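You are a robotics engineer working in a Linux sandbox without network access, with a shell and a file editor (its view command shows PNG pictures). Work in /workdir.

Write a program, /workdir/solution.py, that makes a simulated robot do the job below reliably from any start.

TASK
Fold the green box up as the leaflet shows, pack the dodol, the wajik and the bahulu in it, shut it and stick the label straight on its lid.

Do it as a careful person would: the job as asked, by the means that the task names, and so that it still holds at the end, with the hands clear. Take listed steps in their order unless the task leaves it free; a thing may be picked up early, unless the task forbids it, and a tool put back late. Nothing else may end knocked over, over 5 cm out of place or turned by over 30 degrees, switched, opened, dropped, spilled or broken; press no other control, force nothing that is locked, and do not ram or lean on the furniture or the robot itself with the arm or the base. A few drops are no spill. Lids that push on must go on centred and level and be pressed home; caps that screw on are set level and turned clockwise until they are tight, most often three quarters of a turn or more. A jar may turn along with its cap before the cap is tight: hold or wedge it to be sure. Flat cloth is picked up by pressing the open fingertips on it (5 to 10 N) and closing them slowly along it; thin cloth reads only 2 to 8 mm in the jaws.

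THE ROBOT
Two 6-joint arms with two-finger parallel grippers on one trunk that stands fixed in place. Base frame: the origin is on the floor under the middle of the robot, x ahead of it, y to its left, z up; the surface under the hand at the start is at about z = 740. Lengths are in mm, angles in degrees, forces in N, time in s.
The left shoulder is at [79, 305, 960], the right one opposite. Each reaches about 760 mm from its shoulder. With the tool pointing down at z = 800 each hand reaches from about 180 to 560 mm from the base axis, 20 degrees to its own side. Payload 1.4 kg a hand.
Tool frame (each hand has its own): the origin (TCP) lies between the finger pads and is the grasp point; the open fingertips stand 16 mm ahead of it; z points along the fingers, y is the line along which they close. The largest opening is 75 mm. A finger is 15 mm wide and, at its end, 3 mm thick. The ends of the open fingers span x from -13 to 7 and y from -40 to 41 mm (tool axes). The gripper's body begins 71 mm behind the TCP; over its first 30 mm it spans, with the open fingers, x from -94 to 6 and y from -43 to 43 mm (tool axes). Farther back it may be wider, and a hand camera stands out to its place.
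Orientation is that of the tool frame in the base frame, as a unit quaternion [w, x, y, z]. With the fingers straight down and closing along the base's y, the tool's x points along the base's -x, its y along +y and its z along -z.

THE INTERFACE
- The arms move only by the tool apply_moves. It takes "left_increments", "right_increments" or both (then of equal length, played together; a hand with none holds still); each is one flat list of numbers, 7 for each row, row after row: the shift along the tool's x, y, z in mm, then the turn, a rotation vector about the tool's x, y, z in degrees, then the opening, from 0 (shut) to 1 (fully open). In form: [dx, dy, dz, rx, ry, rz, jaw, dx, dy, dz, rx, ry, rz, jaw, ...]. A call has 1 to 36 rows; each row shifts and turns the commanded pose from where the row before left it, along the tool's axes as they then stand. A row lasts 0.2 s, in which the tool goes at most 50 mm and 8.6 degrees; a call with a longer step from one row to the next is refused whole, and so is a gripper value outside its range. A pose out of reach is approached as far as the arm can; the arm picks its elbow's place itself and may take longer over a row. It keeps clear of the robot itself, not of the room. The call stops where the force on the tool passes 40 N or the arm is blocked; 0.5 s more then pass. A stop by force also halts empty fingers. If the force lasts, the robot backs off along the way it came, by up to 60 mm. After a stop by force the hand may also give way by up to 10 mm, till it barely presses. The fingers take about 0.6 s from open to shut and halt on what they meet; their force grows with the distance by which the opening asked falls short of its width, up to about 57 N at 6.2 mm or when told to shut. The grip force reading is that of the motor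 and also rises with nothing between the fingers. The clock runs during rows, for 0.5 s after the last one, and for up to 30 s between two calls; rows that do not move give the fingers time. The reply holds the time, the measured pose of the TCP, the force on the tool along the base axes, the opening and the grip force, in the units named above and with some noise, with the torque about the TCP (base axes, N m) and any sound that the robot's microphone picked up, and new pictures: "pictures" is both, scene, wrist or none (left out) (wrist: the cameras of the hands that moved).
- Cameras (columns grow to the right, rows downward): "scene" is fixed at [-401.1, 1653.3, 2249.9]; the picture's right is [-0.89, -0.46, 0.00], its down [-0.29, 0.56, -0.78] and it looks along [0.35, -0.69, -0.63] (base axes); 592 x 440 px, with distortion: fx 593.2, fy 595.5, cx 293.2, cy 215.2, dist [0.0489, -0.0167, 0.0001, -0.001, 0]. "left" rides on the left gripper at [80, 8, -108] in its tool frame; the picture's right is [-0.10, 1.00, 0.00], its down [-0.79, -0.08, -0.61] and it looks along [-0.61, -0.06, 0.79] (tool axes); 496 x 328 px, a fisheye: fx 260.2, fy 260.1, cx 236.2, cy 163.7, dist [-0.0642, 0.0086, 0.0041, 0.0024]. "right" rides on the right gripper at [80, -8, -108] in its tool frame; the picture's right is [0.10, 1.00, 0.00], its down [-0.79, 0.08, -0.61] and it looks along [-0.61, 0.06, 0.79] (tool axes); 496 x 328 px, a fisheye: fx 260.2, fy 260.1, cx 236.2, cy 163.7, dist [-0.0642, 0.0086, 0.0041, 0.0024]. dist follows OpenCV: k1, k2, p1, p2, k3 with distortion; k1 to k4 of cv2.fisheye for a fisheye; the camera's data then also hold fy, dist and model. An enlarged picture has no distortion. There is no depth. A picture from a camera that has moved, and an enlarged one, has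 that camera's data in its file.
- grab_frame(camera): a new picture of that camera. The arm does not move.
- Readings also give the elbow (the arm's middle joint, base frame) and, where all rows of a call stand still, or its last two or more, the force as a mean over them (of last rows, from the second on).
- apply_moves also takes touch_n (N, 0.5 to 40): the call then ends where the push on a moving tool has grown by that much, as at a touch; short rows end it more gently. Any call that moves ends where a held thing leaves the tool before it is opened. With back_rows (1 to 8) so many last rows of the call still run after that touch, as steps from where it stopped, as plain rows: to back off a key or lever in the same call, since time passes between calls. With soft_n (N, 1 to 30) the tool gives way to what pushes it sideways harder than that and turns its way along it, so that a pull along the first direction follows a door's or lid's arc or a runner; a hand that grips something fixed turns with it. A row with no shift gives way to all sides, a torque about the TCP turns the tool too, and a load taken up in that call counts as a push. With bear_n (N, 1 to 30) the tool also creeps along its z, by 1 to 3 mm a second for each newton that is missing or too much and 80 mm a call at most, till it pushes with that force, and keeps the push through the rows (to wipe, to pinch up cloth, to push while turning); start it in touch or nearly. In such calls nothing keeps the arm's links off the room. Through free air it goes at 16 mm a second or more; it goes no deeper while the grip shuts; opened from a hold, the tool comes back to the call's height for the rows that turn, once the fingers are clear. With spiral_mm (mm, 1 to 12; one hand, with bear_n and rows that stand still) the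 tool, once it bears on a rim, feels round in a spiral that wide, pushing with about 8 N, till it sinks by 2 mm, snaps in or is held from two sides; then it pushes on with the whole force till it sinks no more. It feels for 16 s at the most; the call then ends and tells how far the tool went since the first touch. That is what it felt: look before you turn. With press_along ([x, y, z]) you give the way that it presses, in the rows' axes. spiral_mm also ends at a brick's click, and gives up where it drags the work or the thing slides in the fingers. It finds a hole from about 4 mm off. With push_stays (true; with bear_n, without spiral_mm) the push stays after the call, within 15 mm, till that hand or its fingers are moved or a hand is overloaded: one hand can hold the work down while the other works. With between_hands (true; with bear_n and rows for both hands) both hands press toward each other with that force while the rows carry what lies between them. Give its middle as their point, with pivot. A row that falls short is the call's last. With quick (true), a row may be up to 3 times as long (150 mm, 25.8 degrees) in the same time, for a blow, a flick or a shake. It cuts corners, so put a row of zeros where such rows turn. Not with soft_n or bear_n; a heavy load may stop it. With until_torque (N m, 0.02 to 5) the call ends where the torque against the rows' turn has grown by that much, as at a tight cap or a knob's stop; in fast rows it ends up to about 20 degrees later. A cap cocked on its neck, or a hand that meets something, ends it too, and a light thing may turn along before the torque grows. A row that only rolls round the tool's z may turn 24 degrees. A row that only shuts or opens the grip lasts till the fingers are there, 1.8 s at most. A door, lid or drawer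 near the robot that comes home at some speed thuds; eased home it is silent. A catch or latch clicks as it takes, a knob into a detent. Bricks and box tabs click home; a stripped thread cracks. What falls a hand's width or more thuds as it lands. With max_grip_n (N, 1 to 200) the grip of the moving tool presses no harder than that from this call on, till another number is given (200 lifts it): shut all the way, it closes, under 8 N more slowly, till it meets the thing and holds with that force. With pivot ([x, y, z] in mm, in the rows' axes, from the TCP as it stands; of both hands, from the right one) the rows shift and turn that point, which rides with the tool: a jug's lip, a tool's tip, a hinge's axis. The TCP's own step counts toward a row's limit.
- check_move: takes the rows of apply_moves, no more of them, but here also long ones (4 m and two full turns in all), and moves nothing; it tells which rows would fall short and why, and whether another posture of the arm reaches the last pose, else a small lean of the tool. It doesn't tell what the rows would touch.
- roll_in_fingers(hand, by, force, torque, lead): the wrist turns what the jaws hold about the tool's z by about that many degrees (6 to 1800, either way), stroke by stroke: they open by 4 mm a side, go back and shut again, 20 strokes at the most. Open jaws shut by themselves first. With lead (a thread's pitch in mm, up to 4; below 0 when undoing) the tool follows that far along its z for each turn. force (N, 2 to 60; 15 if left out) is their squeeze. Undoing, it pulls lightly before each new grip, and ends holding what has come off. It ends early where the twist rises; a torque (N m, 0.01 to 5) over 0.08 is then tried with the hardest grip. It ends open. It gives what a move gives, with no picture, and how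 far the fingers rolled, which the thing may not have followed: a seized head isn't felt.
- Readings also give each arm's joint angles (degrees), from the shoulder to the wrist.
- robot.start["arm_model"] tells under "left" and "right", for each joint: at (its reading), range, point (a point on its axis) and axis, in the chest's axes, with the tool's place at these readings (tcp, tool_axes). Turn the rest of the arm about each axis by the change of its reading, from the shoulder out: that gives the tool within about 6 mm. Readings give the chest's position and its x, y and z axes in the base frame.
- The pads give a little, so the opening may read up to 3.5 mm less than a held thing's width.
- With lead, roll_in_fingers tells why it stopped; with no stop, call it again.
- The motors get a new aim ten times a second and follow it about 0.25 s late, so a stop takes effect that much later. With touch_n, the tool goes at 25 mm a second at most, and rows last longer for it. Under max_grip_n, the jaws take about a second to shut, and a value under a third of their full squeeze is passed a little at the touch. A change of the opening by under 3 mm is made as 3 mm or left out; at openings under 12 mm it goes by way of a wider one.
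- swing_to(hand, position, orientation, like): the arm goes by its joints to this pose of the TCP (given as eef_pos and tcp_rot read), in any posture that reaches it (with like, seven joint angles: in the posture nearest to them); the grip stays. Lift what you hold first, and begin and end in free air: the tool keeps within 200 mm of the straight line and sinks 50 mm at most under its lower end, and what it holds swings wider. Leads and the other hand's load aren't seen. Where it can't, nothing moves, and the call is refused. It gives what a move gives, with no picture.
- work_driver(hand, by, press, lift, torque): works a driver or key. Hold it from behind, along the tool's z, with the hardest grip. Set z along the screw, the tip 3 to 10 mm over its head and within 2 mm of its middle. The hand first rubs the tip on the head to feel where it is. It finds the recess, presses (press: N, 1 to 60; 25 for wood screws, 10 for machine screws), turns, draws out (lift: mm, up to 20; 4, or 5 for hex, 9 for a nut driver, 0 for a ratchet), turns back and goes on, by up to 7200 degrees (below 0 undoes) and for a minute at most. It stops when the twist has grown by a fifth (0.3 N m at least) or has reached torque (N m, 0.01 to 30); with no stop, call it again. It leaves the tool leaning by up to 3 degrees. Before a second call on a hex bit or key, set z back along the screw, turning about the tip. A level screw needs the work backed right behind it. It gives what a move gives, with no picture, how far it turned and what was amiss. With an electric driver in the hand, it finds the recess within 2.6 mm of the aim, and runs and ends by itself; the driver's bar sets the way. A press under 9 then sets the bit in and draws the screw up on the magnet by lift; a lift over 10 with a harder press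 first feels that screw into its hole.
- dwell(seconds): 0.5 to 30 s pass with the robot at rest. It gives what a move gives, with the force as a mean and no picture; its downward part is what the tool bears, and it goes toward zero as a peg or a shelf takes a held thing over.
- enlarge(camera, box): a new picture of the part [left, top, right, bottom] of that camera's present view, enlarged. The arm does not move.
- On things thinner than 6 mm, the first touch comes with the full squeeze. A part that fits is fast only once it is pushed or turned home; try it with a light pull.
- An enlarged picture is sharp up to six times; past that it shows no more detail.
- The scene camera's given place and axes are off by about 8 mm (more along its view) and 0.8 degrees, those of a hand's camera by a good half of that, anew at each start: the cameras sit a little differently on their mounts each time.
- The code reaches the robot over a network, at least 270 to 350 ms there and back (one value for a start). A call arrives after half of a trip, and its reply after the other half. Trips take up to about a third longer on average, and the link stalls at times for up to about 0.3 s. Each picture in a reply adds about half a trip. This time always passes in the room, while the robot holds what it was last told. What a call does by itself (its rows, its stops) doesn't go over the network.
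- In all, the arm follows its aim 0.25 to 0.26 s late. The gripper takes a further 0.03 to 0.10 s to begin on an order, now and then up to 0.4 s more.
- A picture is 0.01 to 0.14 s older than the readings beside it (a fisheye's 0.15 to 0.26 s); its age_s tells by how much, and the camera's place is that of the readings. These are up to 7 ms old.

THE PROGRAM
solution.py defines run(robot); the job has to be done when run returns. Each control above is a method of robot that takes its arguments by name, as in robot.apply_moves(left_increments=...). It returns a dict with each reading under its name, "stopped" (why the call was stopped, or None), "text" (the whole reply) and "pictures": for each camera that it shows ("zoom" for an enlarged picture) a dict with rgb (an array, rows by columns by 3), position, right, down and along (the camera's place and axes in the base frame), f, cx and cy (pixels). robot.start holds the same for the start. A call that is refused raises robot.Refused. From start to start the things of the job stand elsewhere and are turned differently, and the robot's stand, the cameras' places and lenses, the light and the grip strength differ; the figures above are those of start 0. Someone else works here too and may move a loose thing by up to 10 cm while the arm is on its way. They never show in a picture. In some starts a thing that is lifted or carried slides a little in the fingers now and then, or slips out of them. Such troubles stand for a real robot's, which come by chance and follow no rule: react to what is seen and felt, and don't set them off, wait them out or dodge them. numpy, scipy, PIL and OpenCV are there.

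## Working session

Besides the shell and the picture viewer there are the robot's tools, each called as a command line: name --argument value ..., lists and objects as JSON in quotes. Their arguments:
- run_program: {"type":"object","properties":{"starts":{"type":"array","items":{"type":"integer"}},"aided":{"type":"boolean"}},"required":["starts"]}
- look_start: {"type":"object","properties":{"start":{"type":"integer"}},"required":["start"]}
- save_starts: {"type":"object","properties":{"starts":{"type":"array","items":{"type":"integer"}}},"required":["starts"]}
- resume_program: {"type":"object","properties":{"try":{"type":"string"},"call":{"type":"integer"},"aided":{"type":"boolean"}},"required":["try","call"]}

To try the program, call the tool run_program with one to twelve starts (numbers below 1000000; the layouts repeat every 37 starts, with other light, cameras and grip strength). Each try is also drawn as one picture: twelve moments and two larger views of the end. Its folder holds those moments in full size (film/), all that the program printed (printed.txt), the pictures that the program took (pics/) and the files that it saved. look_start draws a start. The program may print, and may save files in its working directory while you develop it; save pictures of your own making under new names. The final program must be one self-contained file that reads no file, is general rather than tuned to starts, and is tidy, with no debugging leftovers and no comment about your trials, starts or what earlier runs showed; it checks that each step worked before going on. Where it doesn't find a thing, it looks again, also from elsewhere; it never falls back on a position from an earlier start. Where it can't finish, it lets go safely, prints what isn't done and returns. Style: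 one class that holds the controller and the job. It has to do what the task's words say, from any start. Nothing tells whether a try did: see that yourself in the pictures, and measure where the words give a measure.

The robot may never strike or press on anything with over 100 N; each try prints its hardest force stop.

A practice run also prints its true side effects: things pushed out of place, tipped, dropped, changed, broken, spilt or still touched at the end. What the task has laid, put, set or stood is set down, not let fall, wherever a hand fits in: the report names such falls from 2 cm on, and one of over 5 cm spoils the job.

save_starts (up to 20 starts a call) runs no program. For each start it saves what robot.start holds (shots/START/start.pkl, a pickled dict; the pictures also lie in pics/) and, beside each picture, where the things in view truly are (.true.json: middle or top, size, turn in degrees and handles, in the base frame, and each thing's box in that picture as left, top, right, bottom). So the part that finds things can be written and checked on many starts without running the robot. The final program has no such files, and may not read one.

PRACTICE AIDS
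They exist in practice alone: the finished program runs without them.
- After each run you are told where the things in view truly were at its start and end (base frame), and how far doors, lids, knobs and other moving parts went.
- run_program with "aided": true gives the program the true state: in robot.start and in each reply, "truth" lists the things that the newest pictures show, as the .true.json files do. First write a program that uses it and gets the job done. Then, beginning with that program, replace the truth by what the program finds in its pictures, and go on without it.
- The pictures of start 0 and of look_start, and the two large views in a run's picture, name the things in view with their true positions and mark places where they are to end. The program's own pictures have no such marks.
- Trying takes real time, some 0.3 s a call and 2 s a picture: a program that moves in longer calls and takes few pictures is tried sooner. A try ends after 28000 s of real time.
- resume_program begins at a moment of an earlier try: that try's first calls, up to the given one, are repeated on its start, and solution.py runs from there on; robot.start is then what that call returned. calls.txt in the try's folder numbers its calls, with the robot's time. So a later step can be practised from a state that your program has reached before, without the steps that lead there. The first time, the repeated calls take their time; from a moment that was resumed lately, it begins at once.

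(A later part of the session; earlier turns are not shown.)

```bash
cd /workdir; cat src/30_plan.py; cat src/60_work.py
```

```text
    # ---------------------------------------------------------------- choosing how to do a step

    def step(self, title, run, costs, touch=(), held=False, **phases):
        """A step in the box frame. Its waypoints hold one pose for each of its variants."""
        last = dict(force=np.zeros(3), at=np.zeros(3), angles={})
        for way in sum(phases.values(), []):
            way.update({k: v for k, v in last.items() if way.get(k) is None})
            last = {k: way[k] for k in ("goal", "jaw", "force", "at", "angles")}
        ways = sum(phases.values(), [])
        ways = ways[:1] + [b for a, b in zip(ways, ways[1:]) if b["goal"] is not a["goal"] or b["jaw"] != a["jaw"]]
        s = SimpleNamespace(title=title, run=run, phases=phases, touch=touch, held=held, holders=None, variety=2 + 4 * held,
                            after={}, disturbs=(), mishaps=(), needs=(), spots=None, hold=HOLD, held_from=0, lag=None,
                            goals=np.stack([way["goal"] for way in ways], 1),
                            slabs=[self.slabs(way["angles"]) for way in ways],
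                            jaws=np.tile([float(way["jaw"]) for way in ways], (len(costs), 1)),
                            forces=np.array([way["force"] for way in ways], float),
                            at=np.stack([np.broadcast_to(way["at"], (len(costs), 3)) for way in ways], 1))
        s.gaps = {h: np.min([self.gap(self.hand_balls(h, s.goals[:, k], s.jaws[:, k]), slabs, touch)
                             for k, slabs in enumerate(s.slabs)], 0) for h in HANDS}
        s.costs = {h: costs - np.minimum(s.gaps[h], 8) for h in HANDS}
        return s

    def holders(self, step):
        """The ways in which fingertips, shut or spread, can press the box to the table while a step is done."""
        if step.holders is None:
            spots = step.spots or [(x, y, 2 * HALF_CARD) for x in (-152, -120, -80, -45, -15, 15, 45, 80, 120, 152) for y in (-36, -16, 0, 16, 36)]
            grips = [(0, tilt, jaw) for tilt in (0, 14, -14, 27, -27) for jaw in (45, 70)] + [(0, 0, 0)]
            grips += [(tilt * sin(way), tilt * cos(way), 0) for tilt in (14, 27, 39) for way in range(0, 360, 45)]
            spot, roll, grip = choices(range(len(spots)), range(0, 360, 30), range(len(grips)))
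            places, tilts, jaws = np.array(spots)[spot], np.array(grips)[grip] * (1, 1, 0), np.array(grips)[grip, 2]
            at = np.c_[-6.3 * np.sign(tilts[:, 1].round()), 2.7 * np.sign(tilts[:, 0].round()), 0 * jaws]
            goals, on_top = placed(spin(Z, roll) @ spin(Y, 180) @ spin(tilts, -1.0), places, at), places[:, 2] > WALL
            span = abs(goals[:, :2, 1]) * jaws[:, None] / 2
            left, right = (86 if any(h + " outer" in slabs for slabs in step.slabs) else 155 for h in HANDS)
            good = ((places[:, :2] - span > (-left, -47)) & (places[:, :2] + span < (right, 47))).all(1)
            gaps = np.where(jaws == 0 if step.spots else good, 99.0, 0)
            slabs = {(name, slab[0].round().tobytes()): slab for s in step.slabs[::2] for name, slab in s.items()}
            for key in list(slabs)[::-1]:
                k = np.flatnonzero(gaps > 2)
                balls = self.hand_balls("left", shift(Z * 12 * on_top[k, None]) @ goals[k], jaws[k])
                gaps[k] = np.minimum(gaps[k], self.gap(balls, {key: slabs[key]}))
            good = gaps > 2
            costs = norm(tilts) / 5 * (1 + 2 * on_top) + 4 * on_top + abs(places[:, 1]) / 14 - np.minimum(gaps, 8)
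            step.holders = SimpleNamespace(
                variety=8, touch=(), lag=None, goals=np.stack([shift(0, 0, 40) @ goals, goals], 1)[good],
                slabs=[step.slabs[0], slabs], jaws=np.c_[jaws, jaws][good], forces=np.array([0 * Z, -step.hold * Z]),
                at=np.stack([at, at], 1)[good], gaps=dict.fromkeys(HANDS, gaps[good]), costs=dict.fromkeys(HANDS, costs[good]))
        return step.holders

    def variants(self, step, h, place, margin, count, bias=None):
        """Some of the variants of a step that a hand can do with the box at a place, the best first."""
        index = np.flatnonzero(step.gaps[h] > 0)
        for keys in ([0], [len(step.forces) // 2, -1], slice(None)):
            if not len(index):
                return []
            q, spare = self.motor_angles(h, place @ step.goals[index][:, keys])
            good = (spare.min(1) > 2 + margin / 2) & (abs(np.diff(q, axis=1)).max((1, 2), initial=0) < 200)
            index, q, spare = index[good], q[good], spare[good].min(1)
        costs = step.costs[h][index] - np.minimum(spare, 10)
        ranks = costs + self.random.uniform(0, step.variety, len(costs))
        if bias is not None:
            ranks += bias[index]
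        order, found = np.argsort(ranks), []
        for part in np.split(order, range(count, len(order), count))[:4]:
            if len(found) >= count / 2 or not len(part):
                break
            push = self.torques(self.arms[h], q[part], step.forces @ place[:3, :3].T, step.at[index[part]])
            body = self.body(h, q[part], step.jaws[index[part]], push)
            room = self.room(body, step.touch).min(1)
            if step.lag:
                room = np.minimum(room, step.lag - self.lag(self.arms[h], q[part], push).max(1))
            arm = carry(inv(place), body[:, :, 1, len(self.hand):])
            for k, slabs in enumerate(step.slabs):
                for frame, low, high in slabs.values():
                    room = np.minimum(room, box_distance(carry(inv(frame), arm[:, k]), low, high).min(1) - 42)
            found += [SimpleNamespace(step=step, hand=h, index=index[v], body=body[i], holder=None,
                                      cost=costs[v] - min(room[i], 15)) for i, v in enumerate(part) if room[i] > margin]
        return sorted(found, key=lambda job: job.cost)

    def arrange(self, step, place, margin=0):
        """The best way to do a step with the box at a place, or None. One of the steps that it needs must be possible too."""
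        jobs = []
        for h in HANDS:
            found = self.variants(step, h, place, margin, 12)[:12]
            if found and step.held:
                spots = self.holders(step).goals[:, 1]
                twists = np.array([abs(np.cross(step.goals[job.index, :, :3, 3] - spots[:, None, :3, 3], drag(step.forces))[..., 2]).max(1)
                                   for job in found])
                twists = np.maximum(twists - 3 * step.holders.jaws[:, 0] + 3 * abs(spots[:, 1, 3]) * (spots[:, 2, 3] < 20), 0)
                twists = twists / 25 + 199 * (twists > TWIST)
                middle = np.mean([job.body[:, 1, len(self.fingers):len(self.hand)] for job in found], (0, 1, 2))
                away = np.minimum(norm(carry(place @ spots, (-30, 0, -130)) - middle), 260)
                holders = [holder for bias in (twists.min(0) - away / 8, -away / 4)
                           for holder in self.variants(step.holders, OTHER[h], place, margin, 24, bias)[:24]]
                if not holders:
                    continue
                bodies = np.array([holder.body[1] for holder in holders])[:, None]
                for job, twist in zip(found, twists):
                    gaps = self.apart(job.body[step.held_from::3], bodies).min(1)
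                    costs = (np.array([holder.cost + twist[holder.index] for holder in holders])
                             - np.minimum(gaps, 15) + 199 * (gaps < margin))
                    job.holder, job.cost = holders[costs.argmin()], job.cost + costs.min()
                found = [job for job in found if job.cost < 110 and self.apart(job.body[step.held_from:, None], job.holder.body[:2]).min() > margin]
            jobs += found
        if jobs and step.needs and not any(self.arrange(later, place, margin + 3) for later in step.needs):
            return None
        return min(jobs, key=lambda job: job.cost, default=None)

    def prospects(self, step, places):
        """For many places of the box, the reach that the arms have to spare for a step at best."""
        best = np.full(len(places), -99.0)
        for h in HANDS:
            index = self.random.permutation(np.flatnonzero(step.gaps[h] > 0))[:30]
            k, v = choices(range(len(places)), index)
            spare, count = np.full(len(k), 99.0), len(step.forces)
            for key in (count * 2 // 3, 0, count // 2, count - 1):
                if len(k):
                    goals = places[k] @ step.goals[v, key]
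                    trunk = box_distance(carry(goals, self.hand[-8:, :3]), *PLATE).min(-1) - 45
                    spare = np.min([spare, self.motor_angles(h, goals)[1], trunk], 0)
                    k, v, spare = k[spare > 4], v[spare > 4], spare[spare > 4]
            np.maximum.at(best, k, spare)
        return np.minimum(best, np.max([self.prospects(later, places) for later in step.needs], 0)) if step.needs else best

    # ---------------------------------------------------------------- doing a step

    def approach(self, job):
        job.place, job.slip, job.holding = self.box, np.eye(4), False
        self.reach(job.hand, self.box @ job.step.goals[job.index, 0], job.step.jaws[job.index, 0], job.body)

    def begin(self, job):
        """Brings a hand to its step, with a last look at the box from where it is done."""
        h, planned, angles = job.hand, self.box, dict(self.angles)
        self.approach(job)
        view = self.shoot(h)
        fit = self.look(h, view=view)
        job.place = self.eye(view) @ inv(fit.eye) if fit else self.box
        if (norm(carry(job.place, self.edges.points) - carry(planned, self.edges.points)).max() > 25
                or any(abs(self.angles[name] - angles[name]) > 10 for name in job.step.after)):
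            raise Snag("the box is not as it was")
        self.touched = True

    def hold(self, job):
        """Presses the box to the table with the other hand, which may pinch a panel for that."""
        holder = job.holder
        holder.above, goal = self.box @ holder.step.goals[holder.index, :2]
        self.travel(holder.hand, holder.above, holder.step.jaws[holder.index, 0])
        ways = ([goal, to(rows=2), to(jaw=0, rows=4)] if holder.step.touch else
                [shift(0, 0, 7) @ goal, to(goal, force=-3 * Z, at=holder.step.at[holder.index, 1], rows=2)])
        self.move({holder.hand: ways + [to(force=-job.step.hold * Z, rows=2)]}, 15, max_grip_n=200)
        job.holding = True

    def play(self, job, phase, **options):
        """Does one phase of a step, or some waypoints. The holder pushes back, and a pinching hand keeps the box from turning about it."""
        ways = [dict(way, goal=job.place @ way["goal"][job.index] @ job.slip, force=job.place[:3, :3] @ way["force"],
                     at=np.broadcast_to(way["at"], (len(way["goal"]), 3))[job.index])
                for way in (job.step.phases[phase] if isinstance(phase, str) else phase)]
        plans = {job.hand: ways}
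        if job.holding:
            spot = self.arms[job.holder.hand].goal[:3, 3]
            for way in ways if "pinch" in job.step.phases else ():
                way["twist"] = 0.75 * np.cross(spot - way["goal"][:3, 3], way["force"])[2]
            plans[job.holder.hand] = [to(force=-job.step.hold * Z - drag(row[1][:3]) / 2)
                                      for row in self.expand(job.hand, ways, 14)]
        self.move(plans, 14, **options)

    def bend(self, job):
        """Plays the phases that bend creases, holding where told, and lets go."""
        for phase, seconds in job.step.holds.items():
            self.play(job, phase)
            if seconds:
                self.settle(job.hand, within=2.5)
                self.wait(seconds)
        self.play(job, "leave")
        self.end(job)

    def end(self, job):
        if job.holding:
            holder = job.holder
            self.move({holder.hand: [to(force=0 * Z, rows=2), to(jaw=holder.step.jaws[holder.index, 0], rows=2), holder.above]}, 20)

    def recover(self, snag):
        """Lets go after a step that went wrong and draws both hands back."""
        print("trying again:", snag)
        for h in HANDS:
            with suppress(Snag):
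                if not self.arms[h].load:
                    self.move({h: to(force=0 * Z, jaw=max(self.width(h), 30), rows=3)}, max_grip_n=200)
                    self.resync(h)
        for h in sorted(HANDS, key=lambda h: -self.arms[h].goal[2, 3]):
            a, other = self.arms[h], self.stance(OTHER[h])
            if a.load or (self.gap(self.stance(h)[1], self.box_slabs()) > 25 and a.goal[2, 3] > TABLE + 50):
                continue
            aside = unit((a.goal - self.arms[OTHER[h]].goal)[:3, 3] * (1, 1, 0))
            ways = np.array([a.goal @ shift(0, 0, -50), shift(0, 0, 45) @ a.goal @ shift(0, 0, -30), shift(0, 0, 60) @ a.goal,
                             shift(aside * 25 + Z * 55) @ a.goal])
            q, spare = self.motor_angles(h, ways)
            body = self.body(h, q, a.jaw)
            spare = np.min([spare, self.apart(body, other), self.room(body), 0 * spare], 0)
            with suppress(Snag):
                self.move({h: ways[spare.argmax()]}, 12)
        self.touched = True

    # ---------------------------------------------------------------- moving the box

    def box_room(self, places):
        """What the box has to spare from each thing about it and from the table's edge, at these places."""
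        poses = np.array(list(self.folded().values()))[self.edges.panel]
        points = (poses[:, :3, :3] @ self.edges.points[..., None])[..., 0] + poses[:, :3, 3]
        points = points[np.unique((points / 24).round(), axis=0, return_index=True)[1]]
        points = points[norm(np.maximum(abs(points[:, :2] - (0, 40)) - (70, 60), 0)) > 0].astype(np.float32)
        gaps = [box_distance(carry((inv(frame) @ places).astype(np.float32), points), *np.float32([low, high])).min(-1) - 12
                for frame, low, high in (*self.obstacles.values(), (np.eye(4), *PLATE))]
        floor = carry(places, np.c_[self.panels["floor"].outline, np.zeros(4)])
        weight = carry(places, points.mean(0))[..., 0]
        return np.stack([*gaps, floor[..., 0].min(-1) - self.table_edge - 5, weight - self.table_edge - 80], -1)

    def slide_map(self):
        """A grid of places for the box, how far it has to slide to each, and each one's predecessor on the way."""
        middle = np.array([0, 50 * cos(min(self.angles["back"], 90)), 0])
        x, y, yaw = *carry(self.box, middle)[:2], heading(self.box)
        axes = (x + 20 * np.arange(-((x - 200) // 20), 1 + max(540 - x, 0) // 20),
                y + 20 * np.arange(-(max(y + 180, 0) // 20), 1 + max(180 - y, 0) // 20), yaw + 8.0 * np.arange(-16, 17))
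        grid = np.stack(choices(*axes), -1)
        places, start = planar(*grid.T) @ shift(-middle), norm(grid - (x, y, yaw)).argmin()
        room = np.vstack([self.box_room(part) for part in np.array_split(places, 12)])
        free = np.flatnonzero((room >= np.minimum(room[start] - 2, 0)).all(1))
        room = room[free].min(1)
        i, j = cKDTree(grid[free] / (20, 20, 8)).query_pairs(1.8, output_type="ndarray").T
        lengths = norm((grid[free[i]] - grid[free[j]]) * (1, 1, 2)) * (1 + np.clip(12 - room[i], 0, 30) / 12)
        far, before = dijkstra(coo_matrix((lengths, (i, j)), (len(free),) * 2), False, np.searchsorted(free, start), True)
        return places[free], far + 3 * np.clip(15 - room, 0, 30), before

    def slide_job(self, grips, way):
        """The best of some grips with which a hand can take the box along a way, or along most of it."""
        jobs = []
        for job in grips:
            h = job.hand
            q, spare = self.motor_angles(h, way @ job.step.goals[job.index, -2:, None])
            body = self.body(h, q[0], 40)
            jumps = abs(np.diff(q[0], axis=0, prepend=q[0, :1])).max(1)
            ends = np.cumprod((spare[0] > 3) & (jumps < 100) & (self.room(body) > 0)) * (spare[1] > 2)
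            count = np.flatnonzero(ends).max(initial=0) + 1
            if count > 1:
                jobs.append(SimpleNamespace(**{**vars(job), "body": np.concatenate([job.body, body[:count]]), "way": way[:count]}))
                if count == len(way):
                    break
        return max(jobs, key=lambda job: len(job.way), default=None)

    def shift_for(self, steps):
        """A job that slides the box to where some of these steps can be done, or toward such a place."""
        grips = sorted((job for step in self.handles() for h in HANDS for job in self.variants(step, h, self.box, 0, 30)),
                       key=lambda job: job.cost)
        if not grips:
            return None
        places, far, before = self.slide_map()
        some = np.flatnonzero(np.isfinite(far) & (before >= 0))
        some = some[np.argsort(self.random.exponential(1, len(some)) * (far[some] + 100) ** 2)[:260]]
        if not len(some):
            return None
        spare = np.array([self.prospects(step, places[some]) for step in steps])
        aims = np.array([next(iter(step.after), step.title) for step in steps])
        worth = sum(np.where(spare[aims == aim].max(0) > 4, 120 + 4 * np.minimum(spare[aims == aim].max(0), 20), 0) for aim in set(aims))
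        jobs, tries = [], 0
        for k in np.argsort(far[some] - worth):
            hopeful = [step for step, margin in zip(steps, spare[:, k]) if margin > 4]
            tries += len(hopeful)
            if any(self.arrange(step, places[some[k]], 5) for step in hopeful):
                path = [some[k]]
                while before[path[0]] >= 0:
                    path.insert(0, before[path[0]])
                job = self.slide_job(grips, places[path])
                if job and len(job.way) == len(path):
                    return job
                jobs += [(len(path) - 1.3 * len(job.way), job)] if job else []
            if len(jobs) > 5 or tries > 150:
                break
        return min(jobs, key=lambda pair: pair[0])[1] if jobs else None

    def slide(self, job):
        self.begin(job)
        self.pinch(job)
        grip = job.step.phases["pinch"][-1]["goal"][job.index] @ job.slip
        self.move({job.hand: [to(place @ grip, force=-1.5 * Z) for place in job.way[1:]] + [to(rows=2)]}, 16)
        job.place = job.way[-1]
        self.box_places.append(np.r_[job.place[:2, 3], heading(job.place)])
        self.adjust()
        self.play(job, "leave")

    # ---------------------------------------------------------------- the job

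    def get_bearings(self):
        """Learns the errors of both arms from the flat blank, and finds the table's edge and the things."""
        views = [self.prepare(h, self.robot.start["pictures"][h]) for h in HANDS]
        for view in views:
            self.fit_mount(view)
            self.look(view.hand, view)
        for h in HANDS:
            self.park(OTHER[h])
            views += self.calibrate(h, 9)
            colours = np.vstack([view.rgb[::6, ::6].reshape(-1, 3) for view in views if view.hand == h])
            self.arms[h].white = np.median(colours[colours.min(1) > np.percentile(colours.min(1), 60)], 0)
        self.table_edge = self.find_table_edge(views)
        self.note_leaflet()
        for view in views:
            self.notice(view)
            if view.hand == "right" and "label" not in self.things:
                self.note_label(view)
        self.seek_label()
        for name in SWEETS:
            if name not in self.things:
                self.seek(name)
        self.note_leaflet()

    def note_leaflet(self):
        """Keeps the arms from the back of the table, where the leaflet stands, except where things are known to lie."""
        back = max(self.table_edge + 460, carry(self.box, self.edges.points)[:, 0].max())
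        ys = [place[1, 3] for _, place in self.things.values() if place[0, 3] > back - 110]
        left, right = min([y - 85 for y in ys if y > 0] + [600]), max([y + 85 for y in ys if y < 0] + [-600])
        self.obstacles["leaflet"] = (planar(back, 0, 0) @ pose(spin(Y, 20)), np.array([0, right, 0]), np.array([200, left, 300]))

    def persist(self, lack, one_try, tries):
        """Repeats a stage until it finds that it is done."""
        for _ in range(tries):
            try:
                if one_try():
                    return
            except Snag as snag:
                self.recover(snag)
                self.inspect("left", {})
        raise Snag(lack)

    def work(self):
        try:
            self.get_bearings()
            self.persist("the box is not folded", self.fold_tray, 75)
            for name in SWEETS:
                self.persist(f"the {name} is not packed", lambda: self.pack(name), 12)
            self.persist("the lid is not shut", self.shut_lid, 20)
            self.persist("the label is not on the lid", self.stick_label, 5)
            self.persist("the lid has not stayed shut", self.shut_lid, 3)
            print("done")
        except Snag as snag:
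            print("not done:", snag)
        for h in HANDS:
            with suppress(Snag):
                self.arms[h].load = 0
                self.travel(h, shift(0, 0, 60) @ self.arms[h].goal, OPEN)
                self.park(h)
```

```bash
cd /workdir; cat src/40_fold.py
```

```text
    # ---------------------------------------------------------------- folding

    @staticmethod
    def set_by(rest, angle, seconds=0):
        """Where a crease rests after it has been held at an angle."""
        slack = YIELD * np.exp(-seconds / CREEP)
        return min(rest, SET_SHARE * (angle + slack)) if angle < -slack else max(rest, SET_SHARE * (angle - slack))

    def moment(self, name, angle, rest=None):
        """The moment (N mm) that holds a crease at an angle."""
        return CREASE * self.panels[name].length * (angle - self.set_by(self.angles[name] if rest is None else rest, angle))

    def flap_angle(self, name):
        return self.angles[name] + (self.angles[name.replace("inner", "top")] if "inner" in name else 0)

    @staticmethod
    def flap_at(name, angle):
        """The crease angles that turn a flap. An inner wall turns about two creases."""
        top = angle ** 3 / 180 ** 2 / 2
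        return {name: angle - top, name.replace("inner", "top"): top} if "inner" in name else {name: angle}

    def ears(self, name):
        return [child for child, panel in self.panels.items() if panel.parent == name and "ear" in child]

    def kin(self, name):
        """The panels that fingers may touch when they take a flap."""
        return [name, self.panels[name].parent, *(ear for ear in self.ears(name) if self.angles[ear] < 20)]

    def lever_step(self, name, top):
        """One finger presses on a flat flap's crease, the other takes its edge, and the hand tips it up."""
        panel, (length, spots) = self.panels[name], FLAPS[name]
        spot, flip, lean = choices(spots, (1, -1), (0, 8, -8))
        crease, x = panel.hinge + panel.axis * spot[:, None] + Z * HALF_CARD, panel.axis * flip[:, None]
        turns = aimed(-Z * cos(lean[:, None]) + x * sin(lean[:, None]), x)
        outward = np.sign(turns[:, :, 1] @ panel.way)
        rest = max(self.flap_angle(name), 0)
        depth = length * sin(rest)

        def on(angle, along, up=0, jaw=None, share=1.0, **more):
            heel = along * (np.exp(1j * np.radians(angle)) if along > 0 else 1)
            span = length * np.exp(1j * np.radians(angle)) - heel
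            jaw = jaw or np.sqrt(abs(span) ** 2 - depth ** 2)
            tilt = np.degrees(np.angle(span) - np.arcsin(depth / abs(span))) - 3
            at = np.c_[-6.3 * np.sign(lean), -outward * jaw / 2, 0 * lean]
            goal = placed(spin(panel.axis, tilt) @ turns, crease + panel.way * heel.real + Z * (heel.imag + up), at)
            return to(goal, jaw=jaw, at=at * (1, share, 1), angles={name: angle}, **more)

        start, share = length * cos(rest) + 6.5 - OPEN, self.random.uniform(0.5, 0.75)
        lift = [on(rest + top * t, min(start + 2.5, -3) * (1 - t)) for t in np.linspace(0, 1, 7)[1:]]
        step = self.step(
            "lever " + name, self.lever, abs(lean) / 1.5, self.kin(name),
            above=[on(rest, start, 50, OPEN)], near=[on(rest, start, 9, OPEN)],
            press=[on(rest, start, 0, OPEN, 0.2, force=-3 * Z, rows=2), to(rows=2),
                   on(rest, start, 0, OPEN, share, force=-LEVER_PRESS * Z, rows=2), on(rest, start + 2.5, share=share, rows=4)],
            lift=lift, leave=[on(rest + top, -6, 0, OPEN, force=0 * Z, rows=2), on(rest + top / 2, -8, 8, OPEN), on(rest + 8, start, 60, OPEN)])
        step.phases["lift"] = [dict(way, jaw=0) for way in [dict(step.phases["press"][-1], rows=2), *lift]]
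        step.seconds = 8
        step.after, step.disturbs = {name: self.set_by(rest, rest + top, step.seconds)}, self.ears(name)
        return step

    def lever(self, job):
        self.begin(job)
        self.play(job, "near")
        self.settle(job.hand)
        self.play(job, "press", max_grip_n=200)
        self.play(job, "lift", max_grip_n=self.random.uniform(9, 12.5))
        self.wait(job.step.seconds)
        self.play(job, "leave", max_grip_n=200)

    def pinch_ways(self, name, spots, leans, angle=90.0, depth=30.0, held=False):
        """Waypoints that close a hand on a raised flap and stand it at an angle; the grip on it; the costs."""
        panel, rest = self.panels[name], self.flap_angle(name)
        length = FLAPS[name][0]
        spot, flip, lean = choices(spots, (1, -1), leans)
        x = panel.axis * flip[:, None]
        turns = aimed(-panel.way * cos(lean[:, None]) + x * sin(lean[:, None]), x)
        outward = -np.sign(turns[:, 2, 1])
        frame = self.folded(self.flap_at(name, angle))[name]

        def at_edge(a, deep, jaw, clear=0, **more):
            edge = carry(self.folded(self.flap_at(name, a))[name], panel.hinge + panel.way * length + panel.axis * spot[:, None])
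            at = np.c_[-6.3 * np.sign(lean), outward * (jaw / 2 - clear), 0 * lean]
            goal = placed(frame[:3, :3] @ turns, edge - frame[:3, :3] @ panel.way * deep, at)
            low = 2 - goal[:, 2, 3] + abs(goal[:, 2, 1]) * jaw / 2 + abs(goal[:, 2, 0]) * 6.3
            return to(goal @ shift(np.outer(np.maximum(low, 0) / goal[:, 2, 2].clip(max=-0.3), Z)), jaw=jaw,
                      angles=self.flap_at(name, a), **more)

        if rest < angle - 22:
            depth = min(depth, length * sin(rest))
            stages = np.linspace(rest, angle, 2 + int((angle - rest) / 11))
            spans = depth / np.tan(np.radians(stages + 90 - angle))
            wide = min(spans[0] + 28, OPEN)
            ways = [at_edge(rest, deep, wide, 12) for deep in (-22, depth)]
            ways += [at_edge(a, depth, np.clip(span + 4, 14, wide - 8), -1.5, force=-PINCH_PRESS * Z, rows=2) for a, span in zip(stages, spans)]
        else:
            slant = depth * np.tan(np.radians(min(rest - angle, 55)))
            ways = [at_edge(rest, deep, 36 + abs(slant), 18 + max(slant, 0)) for deep in (-22, depth)]
        ways += [to(rows=2), at_edge(angle, depth, 0, rows=3), to(force=-PINCH_PRESS * Z * (not held), rows=2)]
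        return ways, inv(frame) @ ways[-2]["goal"], abs(lean) / 5 + abs(angle - 90) / 8

    def pinch(self, job):
        h, thick = job.hand, 5 + 8 * ("outer" in job.step.title)
        self.play(job, "pinch", max_grip_n=200)
        for _ in range(2):
            if self.width(h) > thick:
                self.await_jaws(h)
            if self.width(h) > thick:
                self.move({h: to(jaw=self.width(h) + 8, rows=3)})
                self.settle(h, times=1)
                self.move({h: to(jaw=0, rows=5)})
        if not 0.8 < self.width(h) < thick + 3:
            raise Snag("the flap is not in the fingers")
        planned = self.arms[job.hand].goal
        off = self.where(job.hand)[:3, 3] - planned[:3, 3]
        job.place, job.slip = shift(off * (1, 1, 0)) @ job.place, shift(planned[2, :3] * off[2])

    def letting_go(self, name, grip, angles):
        frame = self.folded(angles)[name]
        along = frame[:3, :3] @ self.panels[name].way
        return [to(frame @ grip, jaw=0, angles=angles, force=0 * Z), to(jaw=34, rows=2), to(shift(along * 55) @ frame @ grip)]

    def fold_step(self, name, peak, seconds, angle):
        """A hand pinches a raised flap and bends it over, against the table."""
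        ways, grip, costs = self.pinch_ways(name, FLAPS[name][1], (0, 15, -15, 30, -30, 42, -42), angle)
        rest = self.set_by(self.flap_angle(name), peak - 15 * ("inner" in name), seconds)

        def at(a):
            angles = self.flap_at(name, a)
            frame = self.folded(angles)[name]
            moment = self.moment(name, angles[name]) * (a > rest)
            hinge = carry(inv(grip), self.panels[name].hinge + self.panels[name].axis * (grip[:, :3, 3] @ self.panels[name].axis)[:, None, None])
            lever = (inv(frame @ grip)[:, :3, :3] @ self.panels[name].way) * -moment / PINCH_PRESS
            return to(frame @ grip, jaw=0, angles=angles, force=-PINCH_PRESS * Z, at=hinge[:, 0] + lever)

        loose = max(min(angle, rest + 35), rest)
        step = self.step(
            f"fold {name} from {angle} to {peak}", self.fold, costs, self.kin(name), above=ways[:1], pinch=ways[1:],
            over=[at(a) for a in np.linspace(angle, peak, 2 + int((peak - angle) / 14))[1:]],
            back=[at(a) for a in np.linspace(peak, loose, 2 + int((peak - loose) / 20))[1:]],
            leave=self.letting_go(name, grip, self.flap_at(name, loose)))
        step.seconds, step.after = seconds, self.flap_at(name, rest)
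        step.disturbs = self.ears(name)
        return step

    def fold(self, job):
        self.begin(job)
        self.pinch(job)
        self.play(job, "over")
        if job.step.seconds:
            self.settle(job.hand, times=1, within=4)
            self.wait(job.step.seconds)
        self.play(job, "back")
        self.play(job, "leave")

    def handles(self):
        """Grips on the standing flaps, by which the box can be slid."""
        steps, flat = [], self.angles["back"] < 70
        for name, cost in (("front", 0), *((h + " inner", 12 * flat) for h in HANDS), ("tuck", 24)):
            rest = self.flap_angle(name)
            if rest < 13 or self.folded()[self.panels[name].line[-2 - ("inner" in name)]][2, 2] < cos(12):
                continue
            extras = {56: 0, 64: 0, 76: 20, 88: 30} if rest < 30 or cost else {90: 0, 70: 0} if rest < 70 else {90: 0}
            for angle, extra in extras.items():
                ways, grip, costs = self.pinch_ways(name, FLAPS[name][1], (0, 17, -17, 32, -32), angle)
                steps.append(self.step("slide by " + name, self.slide, costs + cost + extra + 14 * (rest < 30), self.kin(name),
                                       above=ways[:1], pinch=ways[1:], leave=self.letting_go(name, grip, self.flap_at(name, angle))))
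                steps[-1].after = self.flap_at(name, self.set_by(rest, angle, 6))
        return steps + [self.wall_handle(side) for side in HANDS if self.flap_angle(side + " inner") > 170]

    def wall_handle(self, side, press=PINCH_PRESS):
        y, flip, lean = choices((0, -14, -28), (1, -1), (0, 17, -17, 32, -32))
        x = Y * flip[:, None]
        goals = pose(aimed(-Z * cos(lean[:, None]) + x * sin(lean[:, None]), x), np.c_[0 * y - 95 * SIDE[side], y, 0 * y + 42])
        return self.step(f"slide by {side} outer", self.slide, abs(lean) / 5 + abs(y) / 12, self.side_wall(side),
                         above=[to(shift(0, 0, 48) @ goals, jaw=36)],
                         pinch=[to(goals, force=-press * Z * (press > PINCH_PRESS)), to(rows=2), to(jaw=0, rows=3), to(force=-press * Z, rows=2)],
                         leave=[to(force=0 * Z), to(jaw=34, rows=2), to(shift(0, 0, 55) @ goals)])

    def steadied(self, step, side):
        """Has the other hand hold the box by the far side wall during a step, if that wall stands."""
        if self.flap_angle(OTHER[side] + " inner") > 165:
            step.holders, step.hold = self.wall_handle(OTHER[side], PINCH_HOLD), PINCH_HOLD
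        return step

    def side_wall(self, side):
        return [name for name in self.panels if side in name and "wing" not in name]

    def against(self, name, angles, turns, points):
        """Poses in which shut fingers lie against the outer face of a panel, and how far they had to give way."""
        panel, frame = self.panels[name], self.folded(angles)[name]
        goals = pose(turns, carry(frame, points))
        balls, radii = carry(inv(frame) @ goals, self.fingers[:, :3]), self.fingers[:, 3]
        inside = (balls[..., :2] @ panel.normals.T < panel.limits + radii[:, None]).all(-1)
        depth = np.where(inside, balls[..., 2] + radii, 0).max(-1)
        goals = shift(-frame[:3, 2] * depth[:, None]) @ goals
        goals[:, 2, 3] = np.maximum(goals[:, 2, 3], 8)
        return goals, depth

    def push_step(self, name, peak, seconds):
        """Shut fingers push a standing flap over, while the other hand holds the box."""
        panel, rest = self.panels[name], self.angles[name]
        if "ear" in name:
            radius, spots = 40, (82 * np.sign(panel.outline[0, 1]) * panel.axis[1],)
        else:
            radius, spots = FLAPS[name][0] - 16, FLAPS[name][1]
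        turns, tilts = uprights((14, 28, 40, 50))
        k, spot, follow = choices(range(len(turns)), spots, (0, 0.4, 0.8) if "ear" in name else (0,))
        axis = self.folded()[name][:3, :3] @ panel.axis
        points = (panel.hinge + panel.way * radius + panel.axis * spot[:, None]) * (1, 1, 0)
        after = self.set_by(rest, peak, seconds)
        depths = []

        def at(a, clear=0, up=0, share=None):
            angles = {name: a, "back": self.angles["back"] + 6 * cos(a) * (panel.parent == "back" and share is None and not clear)}
            goals, depth = self.against(name, angles, spin(axis, follow * (a - peak)) @ turns[k], points)
            normal = self.folded(angles)[name][:3, 2]
            depths.append(depth)
            force = self.moment(name, a) if share is None else self.moment(name, peak) * share
            return to(shift(-unit(normal * (1, 1, 0.01)) * clear) @ goals @ shift(0, 0, -up), jaw=0, angles=angles, force=normal * force / radius)

        start, angles = [at(rest, 18, 55), at(rest, 14)], np.linspace(rest, peak, 10)
        over = [at(a) for a in angles]
        step = self.step(
            "push " + name, self.push, tilts[k] / 5 + np.max(depths, 0) / 3, (name,), True, above=start[:1],
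            over=start[1:] + over,
            leave=[at(after + (peak - after) * t, share=t) for t in (0.66, 0.33, 0)] + [at(after - 4, 8, share=0), at(after - 4, 8, 65, 0)])
        step.holds, step.after = dict(over=seconds), {name: after}
        step.disturbs = [panel.parent, name.split()[0] + " wing"] if "ear" in name else ()
        return step

    def back_step(self, meet):
        """Shut fingers push the back wall over from behind. Until they meet it at an angle, the hand brushes the lid along."""
        panel, rest, peak = self.panels["back"], self.angles["back"], 146
        turns, tilts = uprights((14, 26, 38))
        k, spot = choices(range(len(turns)), (0, 32, -32, 60, -60, 80, -80))
        points = panel.hinge * Y + 48 * Y + X * spot[:, None]
        after, meet = self.set_by(rest, peak, WALL_TIME), max(meet, rest)

        def at(a, share):
            angles = {"back": a, "lid": self.angles["lid"] + max(a - 115, 0) / 6}
            force = self.folded(angles)["back"][:3, 2] * self.moment("back", peak) * share / 30
            return to(self.against("back", angles, turns[k], points)[0], jaw=0, angles=angles, force=force)

        first = at(meet, 0)["goal"]
        balls, radii = self.hand_balls("left", first, 0), self.radii[:len(self.hand)]
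        behind = np.minimum(balls[..., 2] / np.tan(np.radians(rest)), 168 * cos(rest) + 58 * max(cos(rest + self.angles["tuck"]), 0))
        clear = shift(np.outer((FLOOR_Y + behind + (radii + 14) / sin(rest) - balls[..., 1]).max(1), Y)) @ first
        above = to(shift(0, 45 * cos(rest), 45) @ clear, jaw=0, force=0 * Z)
        step = self.step(
            "push back", self.push, tilts[k] / 8 + abs(spot) / 30, ("back", "lid"), True, above=[above],
            over=[to(clear)] + [at(a, (a - 55) / (peak - 55)) for a in np.linspace(meet, peak, 5)],
            leave=[at(a, (a - after) / (peak - after)) for a in np.linspace(peak, meet, 3)[1:]]
            + [to(clear, force=0 * Z, angles={}), dict(above, angles={})])
        step.holds, step.after, step.disturbs = dict(over=WALL_TIME), {"back": after}, ["lid", *self.ears("back")]
        step.hold = 18.0
        return step

    def push(self, job):
        self.begin(job)
        self.hold(job)
        self.bend(job)

    def linked(self, name, grip, angles, rests, press=0.0):
        """A waypoint for a hand that holds a panel and bends the parallel creases that lead to it."""
        frames, axis = self.folded(angles), self.panels[name].axis
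        rests.update({k: self.set_by(rest, angles[k]) for k, rest in rests.items()})
        hinges = np.array([carry(frames[k], self.panels[k].hinge) for k in rests])
        moments = np.array([self.moment(k, angles[k], rest) for k, rest in rests.items()])
        levers, goal = np.cross(axis, hinges[-1] - hinges), frames[name] @ grip
        force = np.linalg.solve(levers.T @ levers + 150 * np.eye(3), levers.T @ (moments - moments[-1]) - 150 * press * Z)
        point = hinges[-1] + np.cross(force, axis) * moments[-1] / max(force @ force, 4) + axis * (goal[:, :3, 3] @ axis)[:, None]
        return to(goal, jaw=0, angles=angles, force=force, at=carry(inv(goal), point[:, None])[:, 0])

    def lift_step(self, slope, peak, last):
        """A hand takes the tuck and draws lid and back wall up by it, like one taut strut."""
        back, lid = self.angles["back"], self.angles["lid"]
        slope = max(slope, back + lid + self.angles["tuck"] - 10)
        ways, grip, costs = self.pinch_ways("tuck", (0, 28, -28, 52, -52), (0, 14, -14, 28, -28, 40, -40), slope - back - lid, 34, True)

        def at(a, pull):
            angles = {"back": a, "lid": lid + (a - back) / 11 * (pull > 1)}
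            angles["tuck"] = np.interp(a, (back, back + 45, peak), (slope, slope + 14, last)) - a - angles["lid"]
            frame = self.folded(angles)["lid"][:3, :3]
            force = frame @ (0, pull * min(a / 60, 1), self.moment("back", a) / 200 * (pull > 1) + 0.2)
            return to(self.folded(angles)["tuck"] @ grip, jaw=0, angles=angles, force=force)

        rest = self.set_by(back, peak)
        leave = [at(a, 1) for a in np.linspace(peak, rest + 8, 4)[1:]]
        step = self.step("lift the lid", self.bend_by_pinch, costs, ("tuck",), True, above=ways[:1], pinch=ways[1:],
                         over=[at(a, 2.5) for a in np.linspace(back, peak, 10)[1:]],
                         leave=leave + self.letting_go("tuck", grip, leave[-1]["angles"]))
        step.holds, step.after, step.disturbs = dict(over=0), {"back": rest - 12}, ["lid", "tuck", *self.ears("back")]
        return step

    def bend_by_pinch(self, job):
        self.begin(job)
        self.hold(job)
        self.pinch(job)
        self.bend(job)

    def raise_step(self, side, slope):
        """A hand pinches an inner wall and stands its outer wall up."""
        name, outer = side + " inner", side + " outer"
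        ways, grip, costs = self.pinch_ways(name, (0, 22, -22), (0, 15, -15, 28, -28, 40, -40))
        fold = self.flap_angle(name)

        def at(a, top):
            return {outer: a, **self.flap_at(name, top - a)}

        rests = {k: self.angles[k] for k in (outer, name)}
        over = [self.linked(name, grip, at(92 * t, 90 + (slope - 90) * t), rests, PINCH_PRESS) for t in np.linspace(0, 1, 8)[1:]]
        rest = self.set_by(0, 92, 4)
        step = self.step(
            "raise " + side, self.bend_by_pinch, costs + (120 - slope) / 3, (name,), True, above=ways[:1], pinch=ways[1:],
            over=over, leave=self.letting_go(name, grip, at(rest + 4, min(rest + fold, slope))))
        step.holds, step.after = dict(over=4), {outer: rest}
        return self.steadied(step, side)

    def roll_step(self, side, lag=None):
        """One finger rolls the inner wall in and the other backs the outer wall. The hand leans along
        the wall so far that its palm then bears on the wall's top and presses the tabs home."""
        name, outer = side + " inner", side + " outer"
        panel, fold, start = self.panels[name], self.flap_angle(name), self.angles[outer]
        lean, tilt = choices((44, 48, 52), (25, 15) if fold < 85 else (32, 26))
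        turns = aimed(-Z * cos(lean[:, None]) + Y * sin(lean[:, None]), -Y)
        spot = Y * (RIDGE_SPOT - turns @ PALM * Y)

        def at(a, bent, radius, jaw, share, push=0, clear=0, up=0, finger=name, **more):
            angles = {outer: a, **self.flap_at(name, bent)}
            frame = self.folded(angles)[finger]
            point = carry(frame, self.panels[finger].hinge * X + panel.way * radius + spot)
            tip = np.array([6.3, SIDE[side] * (jaw / 2 if finger == outer else -jaw / 2 - 2.7 * (a + bent < 170)), 0])
            goal = placed(spin(panel.axis, -tilt * share) @ turns, point + panel.way * clear + Z * up, tip)
            return to(goal, jaw=jaw, angles=angles, at=tip, force=frame[:3, 2] * push, **more)

        def palm(up, jaw, down=0, **more):
            goal = placed(turns, panel.way * 95 + RIDGE_SPOT * Y + Z * (WALL + 5 + up), PALM)
            return to(goal, jaw=jaw, angles={outer: 90, **self.flap_at(name, 180), "front": 90}, at=PALM,
                      force=0.3 * Y * max(down - 10, 0) - Z * down, **more)

        if fold < 85:
            above = at(start, fold, 31, 66, 1, clear=14, up=45)
            over = [at(start, fold, 31, 66, 1, clear=14), at((start + 84) / 2, fold + 6, 32, 66, 1, 0.6),
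                    at(85, max(fold + 12, 58), 35, 66, 1, 1), at(89, max(fold + 16, 74), 39, 66, 1, 1.5), at(90, 92, 43, 62, 1, 1.5)]
        else:
            above = at(start, fold, 49, OPEN, 1, clear=22, up=45, finger=outer)
            over = [at(a, fold, 49, OPEN, 1, push, clear, finger=outer) for a, push, clear in ((start, 0, 22), (start, 1, 0), (72, 1, 0), (88, 1, 0))]
        down = [at(90, bent, radius, jaw, share, push, rows=3)
                for bent, radius, jaw, share, push in ((106, 46, 54, 1, 1.5), (120, 50, 50, 0.5, 2), (135, 54, 45, 0.2, 3), (144, 57, 41, 0, 4))
                if bent > min(fold, 110)]
        step = self.step(
            "roll " + side, self.roll, (lean - 44) / 2 + (tilt.max() - tilt) / 3, self.side_wall(side), True,
            above=[above], over=over, down=down + [to(rows=2)],
            squeeze=[at(90, 154, 54, 31, 0, 3, rows=2), at(90, 165, 50, 20, 0, 3, rows=2), palm(5, 0, 2, rows=5)],
            press=[palm(2, LOOSE, 2, rows=4), palm(0, LOOSE, 8, rows=2), palm(0, LOOSE, RIDGE_PRESS, rows=4)],
            leave=[palm(0, LOOSE, rows=4), palm(4, 30, rows=2), palm(80, 30)])
        step.palm, step.lag, step.disturbs = palm, lag, ["front", "back", side + " front ear", side + " back ear"]
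        step.home = {outer: 90, side + " top": 81, name: 99, **dict.fromkeys(step.disturbs, 88)}
        step.after, *step.mishaps = ({outer: a, side + " top": top, name: bent}
                                     for a, top, bent in ((51, 35, 72), (51, 10, 68), (85, 45, 87), (90, 81, 99)))
        return self.steadied(step, side)

    def roll(self, job):
        h, palm = job.hand, job.step.palm
        self.begin(job)
        self.hold(job)
        for phase in ("over", "down", "squeeze"):
            self.play(job, phase, max_grip_n=200)
        self.clicks = 0
        for _ in range(6):
            if self.width(h) > 9.5:
                wider = max(self.width(h) + 7, 18)
                self.play(job, [palm(0, wider, 3, rows=3), palm(0, wider, 11, rows=3), palm(0, 0, 8, rows=6)])
        if 7 < self.width(h) < 14:
            self.press_tabs(job)
        if self.clicks:
            self.angles.update(job.step.home)
            job.step.after = job.step.mishaps = {}
        self.play(job, "leave")
        self.end(job)

    def press_tabs(self, job):
        """Presses the wall's top down till the tabs stand on the floor and its crease has set. The fingers then close just
        so far that the tabs are over their slots, since a squeeze would bind them, and the palm presses till they click."""
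        h, palm = job.hand, job.step.palm

        def press(jaw, *waits):
            for seconds in waits:
                force, lag = (RIDGE_PRESS, LONGEST_LAG) if seconds else (SHOVE, SHOVE_LAG)
                if not self.clicks:
                    with suppress(Snag):
                        self.play(job, [palm(0, jaw, force, lag=lag, rows=1 + 2 * (seconds > 0))], quick=not seconds)
                if seconds and not self.clicks:
                    self.wait(seconds)

        for attempt in range(9):
            jaw, light = SNUG + (0, -0.3, 0.3)[attempt % 3], (13, 9, 16)[attempt % 3]
            self.play(job, [palm(0, LOOSE, 6, rows=5)])
            press(LOOSE, *((10, 0, 6, 0, 6) if attempt % 4 == 0 else (3,)))
            self.clicks or self.play(job, [palm(0, LOOSE, light, rows=4), palm(0, jaw, light, rows=10)])
            if self.reply[h + "_gripper_force"] < 12 and self.width(h) < SNUG + 0.8:
                press(jaw, 6, 0, 5, 0, 3)
            if self.clicks:
                return

    def flap_steps(self, name, enough, peak=0, seconds=0):
        """The steps, each with its rank, that bring a flap nearer to standing."""
        angle = self.flap_angle(name)
        if angle > enough:
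            return []
        if angle < 13:
            return [(rank, self.lever_step, name, top) for rank, top in ((2, 48), (4, 38), (12, 28))]
        if angle < 38:
            return [(rank, self.fold_step, name, top, seconds * (top == peak), start)
                    for rank, start, top in ((0, 56, peak), (0.5, 56, 95), (2, 66, peak), (2.5, 66, 100), (9, 84, 95))]
        return [(0, self.fold_step, name, peak, seconds, start) for start in (90, 72)] + [(1, self.push_step, name, peak, seconds)]

    def side_steps(self, side):
        """The steps, each with its rank, that bring a side wall on once its ears are in."""
        if self.angles[side + " outer"] > 40:
            return [(0, self.roll_step, side, LONGEST_LAG + 8), (10, self.roll_step, side)] * int(self.flap_angle(side + " inner") < 170)
        return self.flap_steps(side + " inner", 35, 112) or [(0, self.raise_step, side, slope) for slope in (120, 100)]

    def folding_steps(self):
        """The steps that can come next, each with its rank. There are none once the tray stands."""
        a, steps = self.angles, []
        flat = [side for side in HANDS if a[side + " outer"] < 20]
        if a["back"] < 13:
            steps = [step for name in ("left inner", "right inner", "tuck") for step in self.flap_steps(name, 13)]
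            steps += self.flap_steps("front", 78, 142, WALL_TIME)
        if len(flat) == 2:
            if not steps and a["back"] < 32:
                steps = [(0, self.lift_step, 56, 120, 116), (1, self.lift_step, 56, 113, 104), (3, self.lift_step, 64, 113, 104)]
            if not steps and a["back"] < 74 and max(a[ear] for ear in self.ears("back")) < 25:
                steps = [(0, self.back_step, 104), (3, self.back_step, 117)]
            if not steps and max(a[ear] for ear in self.ears("front")) < 25:
                steps = self.flap_steps("front", 76, 142, WALL_TIME)
        ears = [[f"{side} {end} ear" for end in ("back", "front") if a[f"{side} {end} ear"] < 57] for side in flat]
        steps = steps or [(rank, self.push_step, names[0], peak, 10) for names in ears if names for rank, peak in ((0, 126), (1, 112))]
        begun = [side for side in HANDS if 35 < self.flap_angle(side + " inner") < 170 and side not in flat]
        steps = steps or [step for side in begun or HANDS for step in self.side_steps(side)]
        return [(rank, make(*args)) for rank, make, *args in steps]

    def advance(self, steps, move=False):
        """Does the best of some steps that can be done. Where there is no good one, or if told to, it moves the box."""
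        ranked = sorted(((rank + 3 * self.failures.get(step.title, 0), step) for rank, step in steps), key=lambda s: s[0])

        def first(steps):
            return next(filter(None, (self.arrange(step, self.box) for step in steps if not move)), None)

        safe = self.box_room(self.box[None])[0, -2:].min() > -20
        job = (safe and first(step for rank, step in ranked if rank < 10) or self.shift_for([step for rank, step in steps if rank < 10])
               or first(step for rank, step in ranked))
        if not job:
            raise Snag("no step can be done with the box where it is")
        before = dict(self.angles)
        try:
            job.step.run(job)
        except Snag as snag:
            self.recover(snag)
        self.inspect(job.hand, job.step.after, job.step.disturbs, job.step.mishaps)
        if hasattr(job, "way"):
            self.failures = {}
        elif all(abs(self.angles[name] - before[name]) < 3 for name in job.step.after):
            self.failures[job.step.title] = self.failures.get(job.step.title, 0) + 1

    def fold_tray(self):
        steps = self.folding_steps()
        if steps:
            self.advance(steps)
        return not steps
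```

```bash
cd /workdir; PYTHONPATH=. python3 - <<'E'
from ed import edit
edit('50_pack.py', ('on=[dict(ways[1], angles={name: 125})]), 1.0', 'on=[dict(ways[1], angles={name: 125})]), 3.0 if name == "tuck" else 1.0'))
E
./mk.sh x2; cd sim; (TAG=a timeout 280 python3 s1.py "dict(pre8,wing=88,tuck=10)" "(400,60,-70)" shut_lid 3 > /dev/null 2>&1 &  TAG=b timeout 280 python3 s1.py "dict(pre8,wing=88,tuck=10)" "(380,0,-100)" shut_lid 3 >/dev/null 2>&1; wait); bash lg.sh a 16;  bash lg.sh b 16
```

```text
   SOUND heard click, click
=== bend tuck at 0 by right wing by left t=95.6 cost -65 along [ 4.7 -0.3 -8.8] box [400.1  59.6 -69.6] 
[48] over t=113.9 | l tip[  7.1  44.5 162.2] err[1.7 3.5 2.5] F[-0.7  0.7  6.4] w43.8 g0 | r tip[ 77.4  22.5 106.8] err[-10.9   2.4   4.1] F[-0.1 -3.8  7.4] w2.3 g40 B375,56,746,-69,4 l=-2.1 rlw=84.9 tf=111.3
[52] leave t=133.9 | l tip[-23.4  57.3 258.4] err[-0.1 -0.1  0.5] F[ 0.6 -2.  -4.9] w49.2 g0 | r tip[ 78.3  22.5 106.3] err[-10.1   2.4   3.6] F[-1.1 -2.6  7.1] w2.8 g40 B371,55,747,-71,6 l=-2.0 rlw=83.7 tf=69.
=== slide by right outer by left t=138.0 cost -23 along [ 0.   2.9 -9.6] box [375.5  65.  -70.8] to [375.7  64.9 -30.8]
[59] pinch t=154.0 | l tip[95.7  0.4 40.9] err[ 0.3  0.7 -0.6] F[1.5 0.  7. ] w9.4 g40 B373,53,742,-71,0 l=2.3 tf=69.3
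[61] leave t=159.5 | l tip[94.8 -0.9 97. ] err[-0.2 -0.9  0.6] F[-4.3  1.1 -3.6] w34.0 g0 B369,54,741,-30,0 l=2.3 tf=69.3
=== shut the lid by left t=159.7 cost -30 along [ 2.4 -2.3 -9.4] box [374.   61.2 -30.7] 
SNAG the left hand has no free way
   SOUND heard click, click
=== slide by front by right t=95.6 cost -33 along [  0.   0. -10.] box [381.5  -1.8 -99.6] to [421.5  38.2 -99.6]
[46] pinch t=106.9 | r tip[ 45.  -53.3  34.3] err[-0.2  1.3 -0.6] F[ 4.5 -3.5  5.9] w2.7 g40 B375,-8,742,-98,0 l=0.8 tf=10.2
[48] leave t=111.2 | r tip[ 44.1 -53.7  90.3] err[-0.9  0.4  1.1] F[ 1.5 -2.  -2.9] w34.0 g0 B413,29,741,-99,0 tf=10.2
=== bend tuck at -15 by right wing by left t=111.3 cost -70 along [ 4.7  2.1 -8.6] box [419.6  38.9 -99.6] 
[55] over t=136.7 | l tip[  6.1  42.4 168. ] err[-0.8  3.5  2.6] F[-1.   1.   6.7] w47.7 g0 | r tip[ 85.7  18.2 102.5] err[-1.7  0.2  0.5] F[ 5.2 -4.1  7.7] w2.8 g40 B414,29,741,-98,0 tf=108.0
[59] leave t=156.7 | l tip[-20.6  39.4 263.9] err[ 0.  -0.3  0.4] F[ 1.3 -1.2 -4.3] w50.8 g0 | r tip[ 84.9  18.7 102.8] err[-2.5  0.7  0.8] F[ 4.9 -3.   6.8] w2.8 g40 B413,29,741,-97,0 tf=65.2
=== slide by front by right t=159.1 cost -29 along [-2.9  0.  -9.6] box [418.4  39.4 -98. ] to [ 319.6   61.3 -146. ]
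[65] pinch t=174.9 | r tip[-50.3 -52.2  35.7] err[ 0.7  1.9 -0.9] F[ 5.8 -3.6  4.6] w2.8 g40 B415,31,742,-97,0 l=1.7 tf=65.2
[67] leave t=180.8 | r tip[-52.8 -52.3  92.4] err[-1.7  1.8  1.7] F[ 2.3  1.4 -3.3] w34.0 g0 B321,45,741,-145,0 l=2.1 tf=65.2
```

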